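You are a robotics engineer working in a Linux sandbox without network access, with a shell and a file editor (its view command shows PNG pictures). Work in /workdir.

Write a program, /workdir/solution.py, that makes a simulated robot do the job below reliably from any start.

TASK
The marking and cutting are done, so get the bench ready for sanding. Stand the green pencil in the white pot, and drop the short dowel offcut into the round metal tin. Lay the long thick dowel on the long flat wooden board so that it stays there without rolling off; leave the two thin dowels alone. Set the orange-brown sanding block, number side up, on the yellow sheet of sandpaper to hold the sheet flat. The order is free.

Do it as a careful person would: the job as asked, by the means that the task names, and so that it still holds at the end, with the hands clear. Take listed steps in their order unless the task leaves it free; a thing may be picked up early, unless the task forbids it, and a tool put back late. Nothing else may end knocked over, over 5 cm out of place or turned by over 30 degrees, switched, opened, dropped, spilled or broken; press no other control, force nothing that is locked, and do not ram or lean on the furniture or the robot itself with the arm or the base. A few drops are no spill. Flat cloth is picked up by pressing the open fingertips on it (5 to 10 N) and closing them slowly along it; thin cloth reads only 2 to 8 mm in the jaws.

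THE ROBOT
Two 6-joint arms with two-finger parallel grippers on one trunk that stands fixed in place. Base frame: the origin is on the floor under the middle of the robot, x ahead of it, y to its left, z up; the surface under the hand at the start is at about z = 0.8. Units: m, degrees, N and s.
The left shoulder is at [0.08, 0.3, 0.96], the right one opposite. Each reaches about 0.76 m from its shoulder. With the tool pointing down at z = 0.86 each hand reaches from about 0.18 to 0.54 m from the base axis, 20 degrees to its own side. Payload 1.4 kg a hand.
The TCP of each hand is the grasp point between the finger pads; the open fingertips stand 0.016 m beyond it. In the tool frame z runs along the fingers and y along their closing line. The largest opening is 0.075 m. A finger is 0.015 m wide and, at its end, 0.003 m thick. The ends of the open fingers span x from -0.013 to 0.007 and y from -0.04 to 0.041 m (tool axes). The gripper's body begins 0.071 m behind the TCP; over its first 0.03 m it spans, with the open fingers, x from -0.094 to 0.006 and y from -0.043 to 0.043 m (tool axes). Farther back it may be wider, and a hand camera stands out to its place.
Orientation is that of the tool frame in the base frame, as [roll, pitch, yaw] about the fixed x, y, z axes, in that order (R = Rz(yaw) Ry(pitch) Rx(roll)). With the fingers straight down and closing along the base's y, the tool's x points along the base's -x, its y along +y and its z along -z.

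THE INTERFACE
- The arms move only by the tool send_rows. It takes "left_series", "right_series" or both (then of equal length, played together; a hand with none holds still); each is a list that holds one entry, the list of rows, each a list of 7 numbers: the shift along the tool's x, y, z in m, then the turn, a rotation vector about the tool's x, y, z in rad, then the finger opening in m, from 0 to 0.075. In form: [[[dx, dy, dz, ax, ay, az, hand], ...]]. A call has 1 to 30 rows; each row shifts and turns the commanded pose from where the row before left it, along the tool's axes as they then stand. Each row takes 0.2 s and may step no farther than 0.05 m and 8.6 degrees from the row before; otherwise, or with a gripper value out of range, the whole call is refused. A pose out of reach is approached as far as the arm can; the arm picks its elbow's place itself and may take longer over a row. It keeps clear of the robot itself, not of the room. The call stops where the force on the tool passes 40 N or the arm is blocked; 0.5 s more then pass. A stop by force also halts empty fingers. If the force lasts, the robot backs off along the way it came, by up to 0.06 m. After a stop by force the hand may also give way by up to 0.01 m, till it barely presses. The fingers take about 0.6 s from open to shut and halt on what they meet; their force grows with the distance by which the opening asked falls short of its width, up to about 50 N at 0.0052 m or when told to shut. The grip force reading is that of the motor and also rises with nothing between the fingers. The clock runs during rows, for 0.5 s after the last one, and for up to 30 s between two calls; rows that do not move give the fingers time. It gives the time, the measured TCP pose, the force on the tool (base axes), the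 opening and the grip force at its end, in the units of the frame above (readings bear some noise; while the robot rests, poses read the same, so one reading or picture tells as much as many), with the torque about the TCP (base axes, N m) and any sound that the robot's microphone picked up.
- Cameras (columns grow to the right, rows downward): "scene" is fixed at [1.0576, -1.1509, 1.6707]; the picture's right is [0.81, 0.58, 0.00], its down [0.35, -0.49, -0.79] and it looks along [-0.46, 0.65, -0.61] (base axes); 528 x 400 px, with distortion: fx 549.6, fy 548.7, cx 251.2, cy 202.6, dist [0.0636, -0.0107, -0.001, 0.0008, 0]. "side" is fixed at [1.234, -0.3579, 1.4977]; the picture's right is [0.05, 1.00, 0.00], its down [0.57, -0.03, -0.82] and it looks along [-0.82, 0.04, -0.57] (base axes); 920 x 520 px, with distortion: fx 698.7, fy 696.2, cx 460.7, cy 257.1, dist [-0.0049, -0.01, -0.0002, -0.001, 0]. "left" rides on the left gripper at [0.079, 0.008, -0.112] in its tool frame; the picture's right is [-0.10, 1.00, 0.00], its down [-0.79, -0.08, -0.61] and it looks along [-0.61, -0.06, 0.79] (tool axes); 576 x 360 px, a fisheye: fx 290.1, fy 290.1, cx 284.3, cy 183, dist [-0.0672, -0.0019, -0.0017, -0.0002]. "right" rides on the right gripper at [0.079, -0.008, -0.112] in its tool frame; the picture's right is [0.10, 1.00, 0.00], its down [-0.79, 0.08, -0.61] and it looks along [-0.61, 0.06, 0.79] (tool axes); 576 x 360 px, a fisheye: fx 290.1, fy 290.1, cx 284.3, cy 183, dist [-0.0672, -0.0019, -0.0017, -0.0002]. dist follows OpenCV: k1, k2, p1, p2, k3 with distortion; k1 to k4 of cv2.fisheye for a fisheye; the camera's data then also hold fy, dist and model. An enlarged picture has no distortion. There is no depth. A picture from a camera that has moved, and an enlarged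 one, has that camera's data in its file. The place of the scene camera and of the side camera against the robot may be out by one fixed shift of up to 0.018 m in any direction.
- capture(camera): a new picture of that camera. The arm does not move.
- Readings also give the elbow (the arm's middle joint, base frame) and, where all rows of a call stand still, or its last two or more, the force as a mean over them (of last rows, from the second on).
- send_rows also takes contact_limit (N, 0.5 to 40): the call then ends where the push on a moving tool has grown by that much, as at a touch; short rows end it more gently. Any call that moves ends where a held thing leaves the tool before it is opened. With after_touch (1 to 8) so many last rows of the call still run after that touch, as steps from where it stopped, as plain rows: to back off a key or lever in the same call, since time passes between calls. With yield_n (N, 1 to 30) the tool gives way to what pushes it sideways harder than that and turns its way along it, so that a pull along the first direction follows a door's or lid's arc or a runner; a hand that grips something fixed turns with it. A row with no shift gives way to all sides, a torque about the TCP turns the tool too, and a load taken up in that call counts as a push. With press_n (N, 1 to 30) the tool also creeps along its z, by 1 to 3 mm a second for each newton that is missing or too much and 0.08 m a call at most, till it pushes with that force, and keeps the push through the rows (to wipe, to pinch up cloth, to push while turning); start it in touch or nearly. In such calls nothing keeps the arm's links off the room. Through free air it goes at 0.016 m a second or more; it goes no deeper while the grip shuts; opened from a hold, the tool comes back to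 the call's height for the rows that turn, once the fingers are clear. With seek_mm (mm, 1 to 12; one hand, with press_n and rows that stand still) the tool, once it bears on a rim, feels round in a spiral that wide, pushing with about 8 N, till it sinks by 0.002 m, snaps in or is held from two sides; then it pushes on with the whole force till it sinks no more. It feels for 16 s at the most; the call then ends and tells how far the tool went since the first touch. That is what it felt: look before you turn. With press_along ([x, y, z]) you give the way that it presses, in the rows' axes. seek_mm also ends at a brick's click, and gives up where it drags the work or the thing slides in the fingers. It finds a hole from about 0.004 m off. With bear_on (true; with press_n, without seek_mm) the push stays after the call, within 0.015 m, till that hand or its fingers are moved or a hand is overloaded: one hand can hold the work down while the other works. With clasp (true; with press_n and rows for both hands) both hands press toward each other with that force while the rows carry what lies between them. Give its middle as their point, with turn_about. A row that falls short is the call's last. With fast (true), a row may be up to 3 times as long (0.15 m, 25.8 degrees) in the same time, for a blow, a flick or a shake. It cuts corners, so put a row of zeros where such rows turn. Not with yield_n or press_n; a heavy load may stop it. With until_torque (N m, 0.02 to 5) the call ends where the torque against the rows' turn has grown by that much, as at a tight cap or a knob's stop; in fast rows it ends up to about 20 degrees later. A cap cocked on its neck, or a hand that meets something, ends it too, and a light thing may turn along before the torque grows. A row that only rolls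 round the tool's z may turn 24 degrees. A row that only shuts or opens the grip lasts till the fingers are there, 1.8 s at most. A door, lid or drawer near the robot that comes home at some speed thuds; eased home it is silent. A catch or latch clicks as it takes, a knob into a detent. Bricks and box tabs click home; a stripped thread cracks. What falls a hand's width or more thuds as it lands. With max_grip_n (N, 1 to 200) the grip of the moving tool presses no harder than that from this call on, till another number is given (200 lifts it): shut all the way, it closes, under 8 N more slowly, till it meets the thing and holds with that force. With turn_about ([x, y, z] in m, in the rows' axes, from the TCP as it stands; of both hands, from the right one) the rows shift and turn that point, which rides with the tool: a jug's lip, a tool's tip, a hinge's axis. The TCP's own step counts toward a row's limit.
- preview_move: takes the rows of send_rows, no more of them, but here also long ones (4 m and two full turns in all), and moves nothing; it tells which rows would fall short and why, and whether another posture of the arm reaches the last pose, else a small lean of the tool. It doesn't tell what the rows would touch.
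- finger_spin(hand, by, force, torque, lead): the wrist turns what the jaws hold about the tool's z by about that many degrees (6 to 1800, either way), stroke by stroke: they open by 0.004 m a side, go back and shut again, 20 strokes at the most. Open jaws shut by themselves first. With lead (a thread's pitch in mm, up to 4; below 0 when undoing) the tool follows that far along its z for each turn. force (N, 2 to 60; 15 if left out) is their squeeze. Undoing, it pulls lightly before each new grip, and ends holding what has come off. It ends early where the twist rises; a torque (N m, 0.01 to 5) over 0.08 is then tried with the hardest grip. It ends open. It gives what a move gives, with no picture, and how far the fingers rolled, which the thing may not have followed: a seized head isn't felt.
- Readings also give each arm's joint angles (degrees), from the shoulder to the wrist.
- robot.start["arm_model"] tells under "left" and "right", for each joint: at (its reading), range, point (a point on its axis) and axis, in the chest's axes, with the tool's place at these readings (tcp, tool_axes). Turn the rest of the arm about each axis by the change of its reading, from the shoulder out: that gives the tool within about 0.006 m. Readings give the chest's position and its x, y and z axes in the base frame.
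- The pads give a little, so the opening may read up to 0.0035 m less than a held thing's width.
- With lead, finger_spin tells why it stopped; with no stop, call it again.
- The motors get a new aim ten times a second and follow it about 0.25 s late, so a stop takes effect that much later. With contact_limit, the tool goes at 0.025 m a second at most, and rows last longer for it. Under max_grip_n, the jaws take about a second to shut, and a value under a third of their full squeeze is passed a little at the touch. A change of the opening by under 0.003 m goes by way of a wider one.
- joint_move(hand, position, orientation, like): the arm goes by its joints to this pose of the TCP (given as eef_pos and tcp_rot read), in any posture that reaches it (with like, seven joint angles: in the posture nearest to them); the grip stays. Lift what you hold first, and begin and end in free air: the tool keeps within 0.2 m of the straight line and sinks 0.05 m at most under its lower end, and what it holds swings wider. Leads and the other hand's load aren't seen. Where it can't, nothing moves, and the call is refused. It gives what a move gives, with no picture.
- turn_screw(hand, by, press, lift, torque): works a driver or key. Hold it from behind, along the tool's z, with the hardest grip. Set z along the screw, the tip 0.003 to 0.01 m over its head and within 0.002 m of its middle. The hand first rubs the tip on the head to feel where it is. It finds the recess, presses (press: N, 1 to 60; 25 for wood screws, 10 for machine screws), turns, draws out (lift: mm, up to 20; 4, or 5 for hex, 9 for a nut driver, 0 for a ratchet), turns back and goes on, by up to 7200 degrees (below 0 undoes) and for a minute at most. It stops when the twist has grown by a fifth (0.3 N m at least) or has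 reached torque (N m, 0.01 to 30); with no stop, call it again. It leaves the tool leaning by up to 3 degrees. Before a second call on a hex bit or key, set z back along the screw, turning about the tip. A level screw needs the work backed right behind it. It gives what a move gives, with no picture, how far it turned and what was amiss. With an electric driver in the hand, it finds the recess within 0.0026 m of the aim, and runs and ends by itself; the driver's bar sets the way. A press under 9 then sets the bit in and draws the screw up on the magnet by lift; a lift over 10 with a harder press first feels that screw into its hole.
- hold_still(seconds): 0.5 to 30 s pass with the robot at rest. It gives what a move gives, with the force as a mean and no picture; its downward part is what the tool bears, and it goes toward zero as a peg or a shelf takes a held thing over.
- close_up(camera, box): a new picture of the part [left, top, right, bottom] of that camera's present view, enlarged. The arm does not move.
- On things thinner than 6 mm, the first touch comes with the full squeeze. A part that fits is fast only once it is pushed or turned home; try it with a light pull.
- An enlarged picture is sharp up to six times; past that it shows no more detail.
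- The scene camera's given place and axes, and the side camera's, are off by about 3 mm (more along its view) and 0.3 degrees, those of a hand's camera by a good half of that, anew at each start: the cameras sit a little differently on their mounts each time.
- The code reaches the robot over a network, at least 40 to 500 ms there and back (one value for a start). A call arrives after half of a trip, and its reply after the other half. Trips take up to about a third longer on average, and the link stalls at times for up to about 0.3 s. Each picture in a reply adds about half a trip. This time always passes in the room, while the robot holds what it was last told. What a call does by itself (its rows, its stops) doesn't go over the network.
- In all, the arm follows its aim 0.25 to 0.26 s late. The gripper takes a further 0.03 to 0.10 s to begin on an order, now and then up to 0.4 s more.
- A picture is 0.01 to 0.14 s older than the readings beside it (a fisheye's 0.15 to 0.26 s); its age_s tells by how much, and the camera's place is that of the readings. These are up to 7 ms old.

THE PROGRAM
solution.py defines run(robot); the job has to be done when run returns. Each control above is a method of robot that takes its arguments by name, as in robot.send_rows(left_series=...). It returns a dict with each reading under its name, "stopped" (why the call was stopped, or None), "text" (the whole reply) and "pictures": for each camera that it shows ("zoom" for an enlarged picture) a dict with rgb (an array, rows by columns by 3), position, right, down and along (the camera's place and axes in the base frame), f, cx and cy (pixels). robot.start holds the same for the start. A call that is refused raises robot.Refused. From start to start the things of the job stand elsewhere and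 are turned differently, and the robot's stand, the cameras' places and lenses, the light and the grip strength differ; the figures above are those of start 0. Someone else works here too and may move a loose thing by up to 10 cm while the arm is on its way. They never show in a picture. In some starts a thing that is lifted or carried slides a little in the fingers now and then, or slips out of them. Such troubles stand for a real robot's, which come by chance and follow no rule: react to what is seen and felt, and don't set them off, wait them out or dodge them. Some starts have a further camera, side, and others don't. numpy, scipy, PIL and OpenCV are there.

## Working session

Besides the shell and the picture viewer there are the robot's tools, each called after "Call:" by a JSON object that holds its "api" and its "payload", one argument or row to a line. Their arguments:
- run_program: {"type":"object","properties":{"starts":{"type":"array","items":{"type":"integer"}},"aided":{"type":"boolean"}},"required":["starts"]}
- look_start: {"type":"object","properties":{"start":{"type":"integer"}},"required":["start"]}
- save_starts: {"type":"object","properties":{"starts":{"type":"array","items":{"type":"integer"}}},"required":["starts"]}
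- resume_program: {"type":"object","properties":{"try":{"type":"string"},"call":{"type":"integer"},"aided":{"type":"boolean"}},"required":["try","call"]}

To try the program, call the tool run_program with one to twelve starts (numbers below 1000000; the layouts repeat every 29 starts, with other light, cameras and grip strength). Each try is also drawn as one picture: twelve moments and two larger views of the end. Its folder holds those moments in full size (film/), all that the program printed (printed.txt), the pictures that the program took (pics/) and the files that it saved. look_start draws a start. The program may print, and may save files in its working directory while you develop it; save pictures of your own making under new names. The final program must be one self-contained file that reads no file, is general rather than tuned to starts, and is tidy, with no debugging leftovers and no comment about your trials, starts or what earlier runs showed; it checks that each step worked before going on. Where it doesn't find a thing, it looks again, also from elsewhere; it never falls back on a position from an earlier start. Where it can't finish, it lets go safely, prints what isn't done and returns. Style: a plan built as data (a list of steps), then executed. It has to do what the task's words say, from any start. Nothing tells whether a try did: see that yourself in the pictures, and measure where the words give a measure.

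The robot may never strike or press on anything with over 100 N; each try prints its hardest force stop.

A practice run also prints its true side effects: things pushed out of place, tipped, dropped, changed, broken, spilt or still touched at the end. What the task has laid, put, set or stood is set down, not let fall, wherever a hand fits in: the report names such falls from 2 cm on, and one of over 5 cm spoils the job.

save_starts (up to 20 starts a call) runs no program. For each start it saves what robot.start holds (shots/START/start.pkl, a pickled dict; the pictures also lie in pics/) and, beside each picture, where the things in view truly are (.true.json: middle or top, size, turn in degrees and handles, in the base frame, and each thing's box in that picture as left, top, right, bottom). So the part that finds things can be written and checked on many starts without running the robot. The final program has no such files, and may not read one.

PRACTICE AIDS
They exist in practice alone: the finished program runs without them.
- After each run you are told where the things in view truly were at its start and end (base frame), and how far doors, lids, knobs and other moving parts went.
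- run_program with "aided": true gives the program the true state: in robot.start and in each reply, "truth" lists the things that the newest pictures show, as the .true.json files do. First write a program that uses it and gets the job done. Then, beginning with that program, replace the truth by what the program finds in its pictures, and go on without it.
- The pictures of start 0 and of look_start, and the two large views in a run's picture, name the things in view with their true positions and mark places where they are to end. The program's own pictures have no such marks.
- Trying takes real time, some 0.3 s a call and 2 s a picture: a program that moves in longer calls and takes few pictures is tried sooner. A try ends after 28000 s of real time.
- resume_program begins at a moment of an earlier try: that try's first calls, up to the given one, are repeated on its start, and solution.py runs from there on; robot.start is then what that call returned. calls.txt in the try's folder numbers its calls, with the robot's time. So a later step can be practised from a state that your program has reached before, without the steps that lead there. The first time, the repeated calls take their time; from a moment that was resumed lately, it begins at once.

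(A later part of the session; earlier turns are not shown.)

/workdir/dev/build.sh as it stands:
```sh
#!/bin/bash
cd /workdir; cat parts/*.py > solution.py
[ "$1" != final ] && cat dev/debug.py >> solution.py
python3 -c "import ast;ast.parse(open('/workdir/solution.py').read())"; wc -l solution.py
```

```bash
cd /workdir; dev/build.sh; cat dev/debug.py; cat dev/sh.sh
```

```text
1936 solution.py


# ---- development wrapper (not part of the final program)
import pickle as _pickle, time as _time, traceback as _tb
np.set_printoptions(precision=1, suppress=True, linewidth=220)
_NAMES={'pencil':'pencil','pen pot':'pot','dowel end':'offcut','scrap tin':'tin','thick four-spot dowel':'dowel','backer board':'board','coarse sanding block':'block','sandpaper sheet':'sheet'}
_LOG=[];_T=[0];_N=[0]
class _Spy:
    def __init__(s,robot): s._r=robot; s.start=robot.start; s.Refused=robot.Refused; _LOG.append(('start',{},robot.start))
    def __getattr__(s,n):
        f=getattr(s._r,n)
        def g(**k):
            r=f(**k); _N[0]+=1; _LOG.append((n,k,dict(r))); _T[0]=r.get('t',_T[0])
            if r.get('stopped'): print(f'#{_N[0]} STOPPED',r['stopped'])
            for key in r:
                if 'sound' in key or 'reach' in key or 'heard' in key: print(f'#{_N[0]} NOTE',key,r[key])
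            return r
        return g
def _show(w,v,label):
    im=v.rgb.copy()
    for n in w.anchors:
        o=w.outline(v,n); off,cl=o.edges(3); g=(cl>.5)&(abs(off)<1.6)
        for uv,col in((o.pixels[g],(0,255,255)),(o.pixels[~g],(255,0,0))):
            for q in uv: cv2.circle(im,tuple((q*16).astype(int)),10,col,-1,cv2.LINE_AA,4)
    cv2.putText(im,label,(5,22),0,.7,(255,255,0),2); return im
def _deco(w,v,P0):
    O={n:w.outline(v,n) for n in w.anchors}; v.share={n:o.share for n,o in O.items()}; v.support={n:o.support() for n,o in O.items()}
    v.moved=[n for n in w.anchors if n not in P0 or apart(n,P0[n],w.pose(n))>.005]
_look=Rig.look
def _dlook(s,camera,*a,**k):
    w=s.world; before=_pickle.dumps((w.mean,w.cov,{n:(p.p,p.R) for n,p in w.anchors.items()},dict(w.joints),dict(w.widths),dict(w.bench_shades),{},{h:l and (l[0],l[1].p,l[1].R) for h,l in w.loads.items()},set(w.astray),{n:[[(p.p,p.R,m) for p,m in s] for s in S] for n,S in w.sightings.items()},1))
    P0={n:w.pose(n) for n in w.anchors}; t=_time.process_time(); v=_look(s,camera,*a,**k)
    _deco(w,v,P0)
    for n in v.moved:
        if n in P0 and _N[0]>20 and apart(n,P0[n],w.pose(n))>.012: print(f'#{_N[0]} JUMP {camera} {n} {apart(n,P0[n],w.pose(n))*1e3:.0f}',w.holder(n) or '')
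    _LOG.append(('look',dict(camera=camera,args=a,call=_N[0]),before))
    o=f'#{_N[0]} t{_T[0]:.0f} {camera} {_time.process_time()-t:.1f}s '+''.join(str(min(9,int(v.support[n]*10))) if v.share.get(n,0)>.1 else '-' for n in KINDS)+f' moved {v.moved}'
    T={_NAMES[t['name']]:np.array(t['centre']) for t in _LOG[-2][2].get('truth',[]) if t['name'] in _NAMES}
    d={n:(w.pose(n).p-T[n])*1e3 for n in T if w.knows(n)}
    if len(d)>=5 or not hasattr(s,'_off'): s._off=np.median(list(d.values()),0)*(1,1,0) if d else np.zeros(3)
    o+=''.join(f' {n}{e-s._off}' for n,e in d.items() if np.linalg.norm(e-s._off)>5)
    for h,l in w.loads.items():
        if l: g=l[1].inverse(); o+=f' | {l[0]} in hand {g.p*1e3} ax {np.degrees(np.arctan2(g.R[2,0],abs(g.R[0,0]))):.0f} w {w.widths[h]*1e3:.1f}'
    print(o,v.doubted-v.seen or ''); cv2.imwrite(f'v{_N[0]:03d}.jpg',_show(w,v,f'{_N[0]} {camera}')[...,::-1]); return v
Rig.look=_dlook
_FIRST=[];_glide=Rig.glide
def _dglide(s,hand,*a,**k): _glide(s,hand,*a,**k); _FIRST.append(s.world.tool(hand).p)
Rig.glide=_dglide
_travel=Rig.travel
def _dtravel(s,hand,goal):
    _travel(s,hand,goal); print(f'#{_N[0]} travel {hand} to {s.world.tool(hand,goal).p*1e3} err {(s.world.tool(hand).p-s.world.tool(hand,goal).p)*1e3}')
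Rig.travel=_dtravel
_settle=Rig.settle
def _dsettle(s,hand,tool,*a,**k):
    _FIRST.clear(); n=_N[0]; m=_settle(s,hand,tool,*a,**k); r=_LOG[-1][2]
    print(f'#{_N[0]} settle x{_N[0]-n} to {tool.p*1e3} err {(s.world.tool(hand).p-tool.p)*1e3} first {(_FIRST[0]-tool.p)*1e3} lead {(read_pose(hand,s.aims[hand]).p-read_pose(hand,s.world.joints[hand]).p)*1e3} F {np.array(r[hand+"_force"])}'); return m
Rig.settle=_dsettle
_lower=lower
def lower(rig,hand,tool,back):
    n=_N[0]; _lower(rig,hand,tool,back); print(f'#{_N[0]} lower x{_N[0]-n} err {(rig.world.tool(hand).p-tool.p)*1e3}')
_jaws=Rig.jaws
def _djaws(s,hand,opening,*a,**k):
    p=s.world.tool(hand).p; n=_N[0]; _jaws(s,hand,opening,*a,**k); r=_LOG[-1][2]
    if n==_N[0]: return
    print(f'#{_N[0]} jaws {opening*1e3:.0f} -> {s.world.widths[hand]*1e3:.1f} grip {r[hand+"_grasp_force"]} moved {(s.world.tool(hand).p-p)*1e3}')
Rig.jaws=_djaws
_ci=close_in
def close_in(rig,name,*a,**k):
    r=_ci(rig,name,*a,**k)
    if not r: print(f'{_N[0]} backed off',name)
    return r
_gl=glance
def glance(rig,*a):
    r=_gl(rig,*a)
    if r: print(f'{_N[0]} amiss',r)
    return r
for _nm in ('slide','put_back','find'):
    def _wrap(f,nm):
        def g(rig,*a): print(f'#{_N[0]} {nm}' if nm=='find' else f'{_N[0]} {nm}',[x for x in a if isinstance(x,(str,np.ndarray))]); return f(rig,*a)
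        return g
    globals()[_nm]=_wrap(globals()[_nm],_nm)
_pa=World.patch_area
def _dpa(s,v,n,h): a=_pa(s,v,n,h); print(f'#{_N[0]} patch {n} {a*1e6:.0f}'); return a
World.patch_area=_dpa
def _chk(f):
    def g(rig):
        n=_N[0]; r=f(rig); print(('#' if r and _N[0]-n<9 else '')+f'{_N[0]} check {f.__name__} {r} in {_N[0]-n} calls'); return r
    return g
PLAN=[s._replace(check=_chk(s.check)) for s in PLAN]
_run=run
def run(robot):
    import io,contextlib
    buf=io.StringIO()
    with contextlib.redirect_stdout(buf):
        try: _run(_Spy(robot))
        except Exception: print('TROUBLE CRASH',_tb.format_exc())
    open('trace.txt','w').write(buf.getvalue())
    print('\n'.join(l[:200] for l in buf.getvalue().splitlines() if not l.startswith('#') or 'STOPPED' in l or 'JUMP' in l))
    _pickle.dump(_LOG,open('log.pkl','wb'))
#!/bin/bash
awk -v a=$2 -v b=$3 '{n=$1; sub(/#/,"",n); n+=0; if(n>0)m=n; if(m>=a&&m<=b)print}' /workdir/runs/$1/trace.txt | cut -c1-${4:-150}
```

```bash
cd /workdir; cat parts/40_world.py
```

```text
# ---------------------------------------------------------------- what is believed about the bench and the robot

WORK_AREA = (np.array([0.2, -0.85]), np.array([0.92, 0.5]))
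SHOVE = 0.125  # how far from its place a thing is sought that someone may have moved
FRESH = np.array([0.02, 0.02, 1e-4, 1e-4, 1e-4, 0.1])
SLIDING = np.array([0.006, 0.001, 0.004, 0.01, 0.1, 0.01])
HELD = np.array([0.001, 0.0005, 0.0005, 0.005, 0.008, 0.005])
JOINT_ERRORS = np.radians([0.8, 0.8, 0.8, 4, 3, 4])
BASE_ERRORS = np.array([0.014, 0.014, 0.014, 0.004, 0.008, 0.002])


class World:
    """One Gaussian estimate of the cameras' errors, the arms' calibration and the things' places."""

    def __init__(self):
        self.mean, self.cov, self.slots = np.zeros(0), np.zeros((0, 0)), {}
        self.anchors, self.bench_shades, self.joints, self.widths = {}, {}, {}, {}
        self.loads = dict.fromkeys(HANDS)  # (name, tool pose in the thing's frame)
        self.origins = {}  # where things were taken from
        self.astray = set(KINDS)  # things that may be far from where they are believed
        self.vouched = set()  # things that seemed amiss from close by, but proved to be in place
        self.sightings = {name: [] for name in KINDS}  # for each picture, (pose, merit) of what looked like it
        for key in ("picture", *KINDS):
            self.define(key, FRESH)
        self.define("shift", [0.01] * 3)
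        for camera in ("scene", "side"):
            self.define(camera, [0.003] * 3 + [0.004] * 3)
        for hand in HANDS:
            self.define((hand, "joints"), JOINT_ERRORS)
            self.define((hand, "base"), BASE_ERRORS)
            self.define((hand, "mount"), [0.001] * 3 + [0.002] * 3)

    def define(self, key, sigma, axes=None):
        """Start a group of unknowns anew, with these standard deviations (along axes, for a nudge)."""
        if key not in self.slots:
            self.slots[key] = slice(len(self.mean), len(self.mean) + len(sigma))
            self.mean, self.cov = np.pad(self.mean, (0, len(sigma))), np.pad(self.cov, (0, len(sigma)))
        slot = self.slots[key]
        spread = np.diag(sigma) if axes is None else np.kron(np.eye(2), axes) * sigma
        self.mean[slot], self.cov[slot], self.cov[:, slot] = 0, 0, 0
        self.cov[slot, slot] = spread @ spread.T

    def loosen(self, key, sigma):
        self.cov[self.slots[key], self.slots[key]] += np.diag(np.square(sigma))

    def value(self, key):
        return self.mean[self.slots[key]]

    # things

    def put(self, name, pose, sigma=FRESH, axes=None):
        self.anchors[name] = pose
        self.define(name, sigma, axes)

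    def release(self, name, pose):
        """Believe a pose only vaguely, in the ways that the thing can move: on its support, or between the pads."""
        holder = self.holder(name)
        self.put(name, pose, *((SLIDING, self.tool(holder).R) if holder else (FRESH,)))

    def holder(self, name):
        return next((hand for hand, load in self.loads.items() if load and load[0] == name), None)

    def take_hold(self, hand, name):
        self.loads[hand] = name, self.pose(name).inverse() @ self.tool(hand)

    def lose_hold(self, hand):
        """The load has left the fingers and lies on what is below it. Returns its name."""
        name, self.loads[hand] = self.loads[hand][0], None
        pose = self.pose(name)
        height = KINDS[name].rest + KINDS["board"].size[2] * self.over_board(pose, 0.0)
        self.put(name, flat_pose(*pose.p[:2], height, heading(pose.R[:, 0])))
        return name

    def forget(self, name):
        self.anchors.pop(name, None)
        self.lose_track(name)

    def lose_track(self, name):
        self.astray.add(name)
        self.sightings[name] = []

    def knows(self, name):
        return name in self.anchors

    def pose(self, name):
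        return self.anchors[name].nudged(self.value(name))

    def bodies(self, without=()):
        return [(KINDS[name].body, self.pose(name)) for name in self.anchors if name not in (*without, "sheet")]

    # arms

    def move_arm(self, hand, joints, width):
        self.joints[hand], self.widths[hand] = joints, width
        if self.loads[hand]:
            name, grip = self.loads[hand]
            self.put(name, self.tool(hand) @ grip.inverse(), HELD, self.tool(hand).R)

    def base(self, hand):
        return Pose(SHOULDER[hand]).nudged(self.value((hand, "base")))

    def links(self, hand, joints):
        return [self.base(hand) @ link for link in link_poses(joints + self.value((hand, "joints")))]

    def tool(self, hand, joints=None):
        """Where the tool truly is at these joint readings (by default the latest)."""
        return self.links(hand, self.joints[hand] if joints is None else joints)[5] @ TOOL_AT_ZERO

    def reach(self, hand, tool):
        """The joint readings at which the tool truly is at this pose."""
        return joints_for(self.base(hand).inverse() @ tool) - self.value((hand, "joints"))

    def arm_parts(self, hand, joints=None, width=None):
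        """The arm as placed solids: fingers, palm, camera, links."""
        links = self.links(hand, self.joints[hand] if joints is None else joints)
        tool, half = links[5] @ TOOL_AT_ZERO, (self.widths[hand] if width is None else width) / 2
        return ([(solid, tool @ Pose((0, side * half, 0))) for side, solid in FINGERS]
                + [(solid, tool) for solid in PALM + CAMERA_PARTS] + [(solid, links[k]) for k, solid in ARM_LINKS])

    # pictures

    def place_view(self, view):
        """Set the view's pose and what it sees of the robot; returns d pose / d unknowns."""
        slopes, hand = np.zeros((6, len(self.mean))), view.camera
        slopes[:, self.slots["picture"]] = np.eye(6)
        if hand in HANDS:
            joints = self.joints[hand]
            mount = (Pose(SHOULDER[hand]) @ link_poses(joints)[5] @ TOOL_AT_ZERO).inverse() @ view.told
            tool = self.tool(hand)
            pose = tool @ mount.nudged(self.value((hand, "mount")))
            for k, link in enumerate(self.links(hand, joints)):
                axis = link.R @ JOINT_AXES[k]
                slopes[:, self.slots[hand, "joints"].start + k] = np.r_[
                    np.cross(axis, pose.p - link.out(JOINT_POINTS[k])), axis]
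            slopes[:, self.slots[hand, "base"]] = np.block([[np.eye(3), np.cross(pose.p - SHOULDER[hand], np.eye(3))],
                                                            [np.zeros((3, 3)), np.eye(3)]])
            slopes[:, self.slots[hand, "mount"]] = np.kron(np.eye(2), tool.R)
        else:
            pose = view.told.nudged(self.value(view.camera)).shifted(self.value("shift"))
            slopes[:, self.slots[view.camera]] = np.eye(6)
            slopes[:3, self.slots["shift"]] = np.eye(3)
        view.pose = pose.nudged(self.value("picture"))
        view.robot_parts = [(solid, Pose()) for solid in TRUNK]
        for other in HANDS:
            view.robot_parts += self.arm_parts(other)[:len(FINGERS) + len(PALM) if other == hand else None]
        return slopes

    def outline(self, view, name):
        others = [n for n in self.anchors if n not in (name, "sheet")]
        alike = [n for n in others if KINDS[n].tone == KINDS[name].tone and {n, name} != {"dowel", "board"}]
        placed = {n: (KINDS[n].body, self.pose(n)) for n in others}
        return Outline(view, KINDS[name], self.pose(name), view.robot_parts + list(placed.values()),
                       [placed[n] for n in alike])

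    def align(self, view, seed):
        """Coarse step for a view whose pose is still vague: try many poses against the things' colours."""
        random, start = np.random.default_rng(seed), self.mean.copy()
        for scale, tries in ((1.0, 3000), (0.4, 1000), (0.15, 1000)):
            slopes = self.place_view(view)
            outlines = [self.outline(view, name) for name in self.anchors]
            spread = slopes @ self.cov @ slopes.T
            nudges = random.multivariate_normal(np.zeros(6), spread * scale ** 2, tries)
            moves = [-np.einsum("pij,nj->npi", o.motion(view.pose.p)[::2], nudges) for o in outlines]
            if not any(move.size for move in moves):
                return
            blur = np.clip(np.concatenate(moves, 1).std() / 3, 1.5, 6)
            total = nudges + slopes @ (self.mean - start)
            scores = -0.15 * (total @ np.linalg.inv(spread) * total).sum(1)
            for outline, move in zip(outlines, moves):
                tone_map = cv2.GaussianBlur(view.tones[outline.tone], (0, 0), blur)
                pixels, step = outline.pixels[::2] + move, blur * outline.normals[::2]
                weights = outline.weights[::2] / (0.5 + outline.weights.sum() / 40)
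                scores += (sample(tone_map, pixels - step) - sample(tone_map, pixels + step)) @ weights
            gain = self.cov @ slopes.T @ np.linalg.inv(spread)
            for name in self.anchors:
                gain[self.slots[name]] = 0
            self.mean = self.mean + gain @ nudges[np.argsort(-scores)[:3]].mean(0)

    def fit(self, view, names, prior, reaches):
        """Move the estimate till the named things' outlines lie on the picture's edges; returns its covariance."""
        prior_weight = np.linalg.inv(self.cov)
        weight = prior_weight
        for reach in reaches:
            view_slopes, rows, offsets, weights = self.place_view(view), [], [], []
            for name in names:
                outline = self.outline(view, name)
                across = (outline.normals / outline.grain)[:, None]
                row = -(across @ outline.motion(view.pose.p))[:, 0] @ view_slopes
                row[:, self.slots[name]] += (across @ outline.motion(self.pose(name).p))[:, 0]
                offset, clear = outline.edges(reach)
                rows.append(row)
                offsets.append(offset)
                weights.append(clear * outline.weights / (1 + outline.weights.sum() / 40))
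            if not rows:
                break
            rows, offsets, weights = (np.concatenate(part) for part in (rows, offsets, weights))
            step = np.zeros(len(self.mean))
            for _ in range(4):
                trust = weights / (1 + ((offsets - rows @ step) / (reach / 2.5)) ** 2) ** 2
                weight = prior_weight + rows.T @ (rows * trust[:, None])
                step = np.linalg.solve(weight, rows.T @ (trust * offsets) + prior_weight @ (prior - self.mean))
            self.mean = self.mean + step
        self.place_view(view)
        return np.linalg.inv(weight)

    def agreement(self, view):
        """How well the outlines of the things on the bench lie on edges; a view with few of them scores less."""
        outlines = [self.outline(view, name) for name in self.anchors if not self.holder(name)]
        weights = np.sqrt([outline.weights.sum() for outline in outlines])
        return weights @ [outline.support() for outline in outlines] / (weights.sum() + 2)

    def register(self, view, prior, tries):
        """Find the view's pose from that many coarse starts. Returns the agreement of the best, which is kept."""
        results = []
        for seed in range(tries):
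            self.mean = prior.copy()
            self.align(view, seed)
            self.fit(view, list(self.anchors), prior, (8, 5, 3, 2))
            results.append((self.agreement(view), self.mean))
        agreement, self.mean = max(results, key=lambda result: result[0])
        self.place_view(view)
        return agreement

    def recalibrate(self, view, prior, agreement):
        """Register a hand's view as if its arm were little known; that is kept only if it fits far better."""
        saved = self.mean.copy(), self.cov.copy()
        self.loosen((view.camera, "joints"), JOINT_ERRORS / 2)
        self.loosen((view.camera, "base"), BASE_ERRORS)
        if self.register(view, prior, 3) < max(0.7, agreement + 0.15):
            self.mean, self.cov = saved
            self.place_view(view)

    def tone_map(self, view, name):
        """The thing's colour class in a view, NaN where the robot or another thing is."""
        covered = view.covered("robot", view.robot_parts)
        for other in self.anchors.keys() - {name, "sheet"}:
            covered = covered | view.covered(other, [(KINDS[other].body, self.pose(other))])
        return np.where(covered, np.nan, view.tones[KINDS[name].tone]).astype(np.float32)

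    def merit(self, view, name, tone_map):
        """How well the believed pose fits the picture: by its edges alone, and together with its colour."""
        outline = self.outline(view, name)
        support = outline.support() * (outline.share > 0.2)
        colour = match_scores(view, KINDS[name], tone_map, self.pose(name), np.zeros((1, 3)))[0]
        return support, support * (0.7 + 0.3 * ramp(outline.share, 0.2, 0.7)) + colour

    def over_board(self, pose, margin):
        """Whether the middle of a thing is over the board, that far inside its long edges."""
        reach = KINDS["board"].size[:2] / 2 - margin
        return self.knows("board") and (abs(self.pose("board").into(pose.p)[:2]) < reach).all()

    def candidates(self, view, name, tone_map):
        """Poses in which a loose thing may be, going by its colour."""
        kind = KINDS[name]
        if name in self.astray:
            found = search(view, kind, tone_map, *WORK_AREA, kind.rest)
        else:
            middle = self.pose(name).p[:2]
            found = search(view, kind, tone_map, middle - SHOVE, middle + SHOVE, kind.rest)
            found = [(score, pose) for score, pose in found
                     if kind.long or np.linalg.norm(pose.p[:2] - middle) < SHOVE]
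        if name != "board":
            found = [(score, pose) for score, pose in found if not self.over_board(pose, -0.3 * kind.width)]
        if name == "dowel" and self.knows("board") and self.knows(name) and name in self.astray:
            found += self.on_board(view, name)
        return [pose for score, pose in found if score > 0.25]

    def on_board(self, view, name):
        """The likeliest poses of a long thing on the board, as (score, pose); pale on pale, only its edges show."""
        board, height = self.pose("board"), (KINDS["board"].size[2] + KINDS[name].size[2]) / 2
        along = board.into(self.pose(name).p)[0]
        poses = [board @ flat_pose(along, across, height, yaw)
                 for across in np.arange(-0.04, 0.041, 0.005) for yaw in np.arange(-6, 6.1, 0.75)]
        scores = np.array([Outline(view, KINDS[name], pose, view.robot_parts).support() for pose in poses])
        return [(scores[k], poses[k]) for k in np.argsort(-scores)[:2]]

    def backing(self, name, pose):
        """How much earlier pictures speak for a small stray thing being in this pose."""
        if name not in self.astray or KINDS[name].long:
            return 0.0
        pose = pose.shifted(-self.value("shift"))
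        return sum(max((merit for other, merit in sighted if apart(name, other, pose) < 0.018), default=0.0)
                   for sighted in self.sightings[name])

    def misses_ends(self, view, name):
        """Whether a hand is so close over a long thing that its camera cannot tell where that ends."""
        return (KINDS[name].long and view.camera in HANDS
                and np.linalg.norm(self.pose(name).into(self.tool(view.camera).p)[1:]) < 0.135)

    def rival(self, view, name):
        """A pose that explains the pictures clearly better than the one believed, or None."""
        kind, tone_map, holder = KINDS[name], self.tone_map(view, name), self.holder(name)
        if holder == view.camera and kind.width < 0.05:  # from there, a slim thing's swivel does not show
            return None
        best, starts, to_beat, old, sighted = None, [], 0.0, None, []
        margin, least_support = 0.06 if kind.long else 0.2, 0.6
        if self.knows(name):
            old, (support, merit) = self.pose(name), self.merit(view, name, tone_map)
            starts, to_beat = [old], merit + self.backing(name, old) + margin
            if kind.long and name not in self.astray:
                least_support = max(least_support, support - 0.03)
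        if holder:
            starts += slide_search(view, kind, tone_map, old, self.tool(holder))
        else:
            starts += self.candidates(view, name, tone_map)
            if name not in self.astray and self.misses_ends(view, name):
                starts = [start.shifted(start.R[:, 0] * start.into(old.p)[0]) for start in starts]
        saved = self.mean.copy(), self.cov.copy(), dict(self.anchors)
        for start in starts:
            self.release(name, start)
            self.fit(view, [name], self.mean.copy(), (5, 3, 2))
            pose, (support, merit) = self.pose(name), self.merit(view, name, tone_map)
            fits = support > least_support and merit > 0.85
            if fits and not (holder or name in self.astray or vacated(view, kind, tone_map, old, pose)):
                view.doubted.add(name)
            elif fits:
                sighted.append((pose.shifted(-self.value("shift")), merit))
                merit += self.backing(name, pose) - (8 * apart(name, old, pose) if holder else 0)
                if merit > to_beat:
                    best = pose
                to_beat = max(to_beat, merit + margin * (start is old and not (holder or name in self.astray)))
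            self.mean, self.cov, self.anchors = (part.copy() for part in saved)
            self.place_view(view)
        self.sightings[name].append(sighted)
        return best

    def patch_area(self, view, name, hue):
        """The area in the middle of a thing's top, or of a vessel's mouth, that stands out in this hue."""
        kind, step = KINDS[name], 0.002
        grid = np.stack(np.meshgrid(*[np.arange(-0.05, 0.05, step)] * 2, kind.size[2] / 2), -1).reshape(-1, 3)
        points = self.pose(name).out(grid[np.hypot(grid[:, 0], grid[:, 1]) < kind.width / 2 - 0.008])
        pixels, seen = view.project(points)
        seen &= ~view.hidden(points, view.robot_parts + self.bodies([name]), 0.006)
        if seen.mean() < 0.4:
            return 0.0
        values = sample(view.shade, pixels[seen]) @ hue
        return (values > np.median(values) + 0.11).sum() * step ** 2

    def let_drift(self, camera):
        """Allow for what may have changed a little since the last picture."""
        self.define("picture", [7e-4] * 3 + [2e-3] * 3 if camera in HANDS else [2e-4] * 6)
        for name in self.anchors:
            self.loosen(name, [4e-4, 4e-4, 0, 0, 0, 2e-4 / KINDS[name].size[0]])
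        if camera in HANDS:
            self.loosen((camera, "base"), [5e-4] * 3 + [0] * 3)
            self.loosen((camera, "joints"), [7e-4] * 6)

    def relocate(self, view, wanted, prior):
        """Seek the wanted things, and those whose outlines the view plainly lacks, in other places."""
        from_above = view.pose.R[2, 2] < -0.35  # a level view has glare and little depth
        outlines = {name: self.outline(view, name) for name in self.anchors
                    if from_above and name not in (*wanted, *BYSTANDERS) and not self.holder(name)}
        lacking = [name for name, outline in outlines.items() if outline.share > 0.4 and outline.support() < 0.35]
        moved = False
        for name in (*wanted, *lacking):
            pose = self.rival(view, name)
            if pose is not None:
                view.masks.pop(name, None)
                self.release(name, pose)
                prior[self.slots[name]], moved = 0, True
        if moved:
            self.fit(view, list(self.anchors), prior, (5, 3))

    def conclude(self, view, prior):
        """Note which things the view shows in their places, and make the last fit to those."""
        outlines = {name: self.outline(view, name) for name in self.anchors}
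        support = {name: outline.support() for name, outline in outlines.items()}
        in_sight = {name for name, outline in outlines.items() if outline.share > 0.15}
        view.seen = {name for name in in_sight if support[name] > 0.5}
        view.doubted |= {name for name in in_sight if support[name] < 0.4}
        self.cov = self.fit(view, [name for name in outlines if support[name] > 0.4], prior, (3, 2))
        self.astray -= {name for name in view.seen if KINDS[name].long or self.backing(name, self.pose(name)) > 2}
        for name in filter(self.holder, view.seen):
            self.take_hold(self.holder(name), name)

    def observe(self, camera, picture, wanted=()):
        """Take in a picture: register it, follow the known things and seek the wanted ones. Returns the view."""
        view, first = View(camera, picture), camera not in self.bench_shades
        self.let_drift(camera)
        self.place_view(view)
        if first:
            self.bench_shades[camera] = view.bench_shade()
        view.tones = tones_of(view.shade - self.bench_shades[camera])
        prior = self.mean.copy()
        if self.anchors:
            agreement = self.register(view, prior, 6 if first else 1)
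            if camera in HANDS and agreement < 0.65:
                self.recalibrate(view, prior, agreement)
        self.relocate(view, wanted, prior)
        self.conclude(view, prior)
        return view
```

Call:
{"api": "run_program", "payload": {
  "starts": [357],
  "aided": true
}}

```text
start 357: the program ran to its end; ended at 2397 s after 980 calls; force stops 0; side effects: rod was pushed out of place; rod was pushed out of place; picture: runs/045_start357/film.png
truly, at the start (base frame, m): pencil middle [0.457, -0.264, 0.804], turned 76.0 degrees; pen pot middle [0.528, -0.622, 0.85], turned 133.0 degrees; dowel end middle [0.636, -0.506, 0.815], turned -145.0 degrees; scrap tin middle [0.586, -0.388, 0.835], turned -111.0 degrees; thick four-spot dowel middle [0.4, -0.33, 0.816], turned 90.0 degrees; backer board top top [0.281, -0.332, 0.838], turned 93.0 degrees; coarse sanding block middle [0.532, 0.08, 0.816], turned 26.0 degrees; sandpaper sheet middle [0.52, -0.11, 0.8], its own corners [[0.599, -0.154, 0.8], [0.579, -0.041, 0.8], [0.441, -0.065, 0.8], [0.461, -0.179, 0.8]], 100% lying open; tape measure middle [0.29, 0.32, 0.833], turned 110.0 degrees; backer board middle [0.281, -0.332, 0.819], turned 93.0 degrees; sander switch middle [0.401, 0.507, 0.887], slid to 0.0 (shut 0.0, open 0.016); palm sander middle [0.365, 0.524, 0.867], turned 164.0 degrees; fine sanding block middle [0.65, 0.33, 0.816], turned 82.0 degrees; battery pack middle [0.289, 0.568, 0.885], turned 162.0 degrees; thin dowel middle [0.697, -0.24, 0.808], turned 90.0 degrees; thin dowel middle [0.736, -0.27, 0.808], turned 90.0 degrees
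truly, at the end (base frame, m): pencil middle [0.51, -0.618, 0.883], turned 161.0 degrees; pen pot middle [0.528, -0.622, 0.85], turned 133.0 degrees; dowel end middle [0.636, -0.506, 0.815], turned -145.0 degrees; scrap tin middle [0.587, -0.389, 0.835], turned -112.0 degrees; thick four-spot dowel middle [0.51, 0.004, 0.816], turned 131.0 degrees; backer board top top [0.281, -0.332, 0.838], turned 93.0 degrees; coarse sanding block middle [0.585, -0.136, 0.831], turned -50.0 degrees; sandpaper sheet middle [0.528, -0.103, 0.8], its own corners [[0.609, -0.143, 0.8], [0.583, -0.031, 0.8], [0.447, -0.063, 0.8], [0.473, -0.175, 0.8]], 100% lying open; tape measure middle [0.292, 0.321, 0.833], turned 112.0 degrees; backer board middle [0.281, -0.332, 0.819], turned 93.0 degrees; sander switch middle [0.401, 0.507, 0.887], slid to 0.0 (shut 0.0, open 0.016); palm sander middle [0.365, 0.524, 0.867], turned 164.0 degrees; battery pack middle [0.289, 0.568, 0.885], turned 162.0 degrees; fine sanding block middle [0.65, 0.33, 0.816], turned 82.0 degrees
truly, parts that move: sander switch slides from 0 (shut) to 16 (open) mm: 0 at the start, 0 to 0 on the way, 0 at the end; drill direction switch slides from -6 (shut) to 6 (open) mm: 6 at the start, 6 to 6 on the way, 6 at the end; drill trigger slides from 0 (shut) to 10 (open) mm: -0 at the start, -0 to -0 on the way, -0 at the end; drill speed switch slides from 0 (shut) to 14 (open) mm: 0 at the start, 0 to 0 on the way, 0 at the end; drill chuck turns from 0 (shut) to 360 (open) degrees: 0 at the start, 0 to 0 on the way, 0 at the end; spare bar clamp release lever turns from 0 (shut) to 22 (open) degrees: -0 at the start, -0 to -0 on the way, -0 at the end; spare bar clamp trigger turns from 0 (shut) to 24 (open)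 degrees: -0 at the start, -0 to -0 on the way, -0 at the end
se in 0 calls
While trying to drop the offcut into the tin: the offcut cannot be gripped where it is
703 check offcut_is_in_tin False in 0 calls
#705 JUMP side block 23 
#706 JUMP scene block 22 
#707 JUMP side block 22 
#718 JUMP right block 34 
#720 JUMP scene block 14 
720 backed off block
#723 JUMP right block 16 
#725 JUMP scene block 31 
725 backed off block
#728 JUMP right dowel 18 
#728 JUMP right block 30 
#730 JUMP scene block 37 
730 backed off block
#733 JUMP right block 41 
#735 JUMP scene block 35 
735 backed off block
While trying to set the sanding block on the sandpaper: the fingers missed the block
#763 JUMP right block 100 
#768 JUMP scene block 127 
#772 JUMP side block 24 
780 check block_lies_on_sheet False in 27 calls
#781 JUMP scene block 22 
#782 JUMP side block 21 
#784 JUMP scene block 17 
#785 JUMP side block 20 
#797 JUMP scene block 29 
799 backed off block
#802 JUMP right block 39 
#804 JUMP scene block 35 
804 backed off block
#807 JUMP right block 36 
#809 JUMP scene block 33 
809 backed off block
#812 JUMP right block 33 
#814 JUMP scene block 32 
814 backed off block
#820 JUMP right block 38 
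#825 JUMP scene block 39 
825 backed off block
#828 JUMP right block 33 
#830 JUMP scene block 32 
830 backed off block
#833 JUMP right block 32 
#835 JUMP scene block 33 
835 backed off block
#838 JUMP right block 33 
#840 JUMP scene block 31 
840 backed off block
#843 JUMP right block 31 
#845 JUMP scene block 33 
845 backed off block
While trying to set the sanding block on the sandpaper: the hand does not get over the block
#850 JUMP side block 22 
#860 JUMP scene block 24 
#866 JUMP right block 21 
872 check block_lies_on_sheet False in 27 calls
#873 JUMP scene block 17 
#874 JUMP side block 20 
#876 JUMP scene block 27 
#877 JUMP side block 27 
#885 JUMP right block 40 
#892 JUMP left block 70 
#902 JUMP scene dowel 114 
While trying to set the sanding block on the sandpaper: the fingers missed the block
#920 JUMP scene block 48 
#923 JUMP side block 17 
#928 JUMP right block 12 
#933 JUMP scene block 24 
#942 JUMP right block 25 
945 check block_lies_on_sheet False in 27 calls
#947 JUMP scene block 27 
949 check dowel_lies_on_board False in 4 calls
949 check offcut_is_in_tin False in 0 calls
#960 JUMP right block 27 
#965 JUMP scene block 26 
#971 JUMP right block 23 
977 check block_lies_on_sheet False in 28 calls
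Not done: lay the thick dowel on the board; drop the offcut into the tin; set the sanding block on the sandpaper
```

```bash
cd /workdir; cp dev/final_b.py solution.py; dev/sh.sh 045_start357 0 62 230 | grep -v travel | head -50; python3 - <<'E'
import sys; sys.path.insert(0,'/workdir/dev')
import cv2,numpy as np,glob
fs=sorted(glob.glob('/workdir/runs/045_start357/v0*.jpg'))[:8]; ims=[]
for f in fs:
    im=cv2.imread(f); s=min(640/im.shape[1],400/im.shape[0]); im=cv2.resize(im,None,fx=s,fy=s); c=np.zeros((400,640,3),np.uint8); c[:im.shape[0],:im.shape[1]]=im; ims.append(c)
cv2.imwrite('/workdir/viz/a.png',np.vstack([np.hstack(ims[i:i+2]) for i in range(0,8,2)]))
E
```

```text
#5 t8 scene 8.8s 768-68-99-8 moved ['board', 'dowel', 'thin dowel', 'pot', 'tin', 'sheet', 'pencil', 'offcut'] pot[ 5.5 -8.1 -0. ] offcut[ 37.2 901.6  -0. ] tin[-0.2 -5.1 -0. ] dowel[-80.2   5.8   0. ] board[ 625.8 -153.4    0. ] 
#6 t8 side 7.6s 009999999-8 moved ['board', 'thin dowel', 'pot', 'offcut', 'other thin dowel', 'block'] pencil[ 1.6  5.9 -0. ] offcut[-232.9 -191.     0. ] dowel[-78.2  11.    0. ] board[ 618.3 -148.1   -0. ] {'board', 'dowel'}
#8 t27 left 3.8s -099--999-- moved [] pencil[ 1.7  5.9 -0. ] offcut[-232.7 -191.1    0. ] dowel[-78.1  11.4  -0. ] board[ 618.4 -147.7   -0. ] {'dowel'}
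#10 t33 left 1.4s -089--998-- moved [] pencil[ 1.8  5.8 -0. ] offcut[-232.6 -191.     0. ] dowel[-78.1  11.6  -0. ] board[ 618.4 -147.5   -0. ] {'dowel'}
#13 t41 right 3.6s -63995999-6 moved ['dowel', 'pot'] pencil[ 2.7  6.1 -0. ] pot[ 7.8  1.2 -0. ] offcut[-231.  -188.8    0. ] dowel[-83.    6.8   0. ] board[ 619.3 -148.2   -0. ] 
#15 t47 right 0.9s 008979-99-7 moved [] pencil[ 1.8  5.8 -0. ] pot[ 6.7 -0.4 -0. ] offcut[-232.3 -189.6    0. ] dowel[-84.1   6.1   0. ] board[ 618.5 -148.2   -0. ] {'board', 'dowel'}
#17 t52 right 0.9s 0289-8999-- moved [] pencil[ 1.5  5.2 -0. ] pot[ 6.2 -0.5 -0. ] offcut[-232.8 -189.8    0. ] dowel[-84.4   5.7   0. ] board[ 618.2 -148.3   -0. ] {'board', 'dowel'}
#18 find ['dowel', 'board']
#19 t57 scene 1.6s 769968-99-3 moved [] pencil[ 1.5  5.2 -0. ] pot[ 6.3 -0.5 -0. ] offcut[-232.7 -189.6    0. ] dowel[-84.    5.9   0. ] board[ 618.3 -148.3   -0. ] {'offcut'}
While trying to lay the thick dowel on the board: the dowel cannot be gripped where it is
#20 find ['dowel', 'board']
#21 t62 scene 3.3s 769968-99-3 moved [] pencil[ 1.4  5.2 -0. ] pot[ 6.3 -0.5 -0. ] offcut[-232.6 -189.5    0. ] dowel[-83.5   6.    0. ] board[ 618.4 -148.2   -0. ] {'offcut'}
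#22 find ['dowel', 'board']
#23 t67 scene 3.2s 769968-99-3 moved [] pencil[ 1.2  5.3 -0. ] pot[ 6.2 -0.6 -0. ] offcut[-232.6 -189.4    0. ] dowel[-83.1   6.    0. ] board[ 618.5 -148.2   -0. ] {'offcut'}
23 check dowel_lies_on_board False in 4 calls
#23 find ['dowel', 'board']
#24 t67 scene 1.8s 769968-99-3 moved [] pencil[ 1.   5.3 -0. ] pot[ 6.  -0.6 -0. ] offcut[-232.6 -189.4    0. ] dowel[-82.7   6.    0. ] board[ 618.6 -148.2   -0. ] {'offcut'}
While trying to lay the thick dowel on the board: the dowel cannot be gripped where it is
#25 find ['dowel', 'board']
#26 t75 scene 3.2s 769968-99-3 moved [] pencil[ 0.8  5.4 -0. ] pot[ 5.8 -0.6 -0. ] offcut[-232.6 -189.3   -0. ] dowel[-82.3   6.    0. ] board[ 618.7 -148.2   -0. ] {'offcut'}
#27 find ['dowel', 'board']
#28 t81 scene 3.1s 768968-99-3 moved [] pencil[ 0.6  5.4 -0. ] pot[ 5.7 -0.7 -0. ] offcut[-232.5 -189.7   -0. ] dowel[-81.8   5.9   0. ] board[ 618.8 -148.2   -0. ] 
28 check dowel_lies_on_board False in 4 calls
#28 find ['dowel', 'board']
#29 t81 scene 1.7s 769978-99-4 moved [] pencil[ 0.5  5.4 -0. ] pot[ 5.6 -0.8 -0. ] offcut[-232.5 -189.7   -0. ] dowel[-81.5   5.8   0. ] board[ 618.9 -148.2   -0. ] {'offcut'}
While trying to lay the thick dowel on the board: the dowel cannot be gripped where it is
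#30 find ['dowel', 'board']
#31 t89 scene 3.0s 768968-99-4 moved [] pencil[ 0.4  5.4 -0. ] pot[ 5.5 -0.9 -0. ] offcut[-232.4 -189.8   -0. ] dowel[-81.1   5.7   0. ] board[ 619.  -148.2   -0. ] 
#32 find ['dowel', 'board']
#33 t94 scene 3.1s 769968-99-4 moved [] pencil[ 0.4  5.5 -0. ] pot[ 5.4 -0.9 -0. ] offcut[-232.2 -189.9   -0. ] dowel[-80.9   5.6   0. ] board[ 619.1 -148.1   -0. ] 
33 check dowel_lies_on_board False in 4 calls
#33 find ['offcut', 'tin']
#34 JUMP scene offcut 17 
#34 t94 scene 1.0s 768979-99-7 moved ['offcut'] pencil[ 0.3  5.5 -0. ] pot[ 5.3 -1.  -0. ] offcut[-236.  -188.8   -0. ] dowel[-80.6   5.6   0. ] board[ 619.1 -148.1   -0. ] 
#35 jaws 45 -> 44.8 grip 0.0 moved [-0.2 -0.5 -0. ]
#37 t105 right 1.8s -60018--2-6 moved ['offcut'] pencil[ 0.6  5.4 -0. ] pot[ 5.6 -1.1 -0. ] offcut[-227.6 -193.4    0. ] dowel[-80.4   5.4   0. ] {'thin dowel', 'pot'}
#38 t105 scene 0.8s 86895-99--1 moved [] pencil[ 0.8  5.  -0. ] pot[ 5.8 -1.5 -0. ] offcut[-227.4 -193.8    0. ] dowel[-80.1   5.    0. ] {'offcut'}
#39 find []
#39 find ['offcut']
#40 t112 scene 0.9s 769979-99-6 moved ['offcut'] pencil[ 0.3  5.3 -0. ] pot[ 5.3 -1.2 -0. ] offcut[-235.3 -190.2    0. ] dowel[-80.2   5.3   0. ] board[ 619.3 -148.3   -0. ] 
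40 backed off offcut
#41 jaws 45 -> 44.8 grip 0.2 moved [ 0.   0.  -0.1]
#43 t119 right 1.8s -50118--8-4 moved [] pencil[ 1.  5. -0.] pot[ 5.6 -1.8 -0. ] offcut[-231.1 -191.3   -0. ] dowel[-80.5   5.4   0. ] {'pot'}
#44 t119 scene 0.8s 86896-99--5 moved [] pencil[ 1.2  4.9 -0. ] pot[ 5.7 -1.9 -0. ] offcut[-230.9 -191.2   -0. ] dowel[-80.2   5.3   0. ] 
#45 settle x1 to [ 408.4 -690.9  885.9] err [-0.6 -0.3  0.1] first [-0.6 -0.3  0.1] lead [ 0.7  0.8 -4.9] F [-4.4  5.5 -1.5]
#46 t125 right 1.7s -44-09--9-4 moved [] pencil[ 1.2  5.1 -0. ] pot[ 5.7 -1.7 -0. ] offcut[-231.  -190.4   -0. ] dowel[-79.9   5.4   0. ] {'pot'}
#47 t125 scene 0.8s 86995-999-4 moved [] pencil[ 1.2  5.  -0. ] pot[ 5.7 -1.6 -0. ] offcut[-231.  -190.4   -0. ] dowel[-79.7   5.4   0. ] 
#48 t125 side 1.5s 009999999-8 moved [] pencil[ 1.9  5.  -0. ] pot[ 4.9 -1.6 -0. ] offcut[-231.1 -190.2   -0. ] dowel[-79.6   5.3   0. ] {'board', 'dowel'}
#49 settle x1 to [ 410.6 -690.1  863.3] err [0.4 0.3 2.6] first [0.4 0.3 2.6] lead [ 1.3  0.8 -0. ] F [ 0.6 -1.3 -0.9]
#50 t131 right 1.6s -40-09--8-3 moved [] pencil[ 1.9  5.1 -0. ] pot[ 4.9 -1.6 -0. ] offcut[-231.2 -190.1   -0. ] dowel[-79.    5.3   0. ] {'offcut', 'pot'}
```

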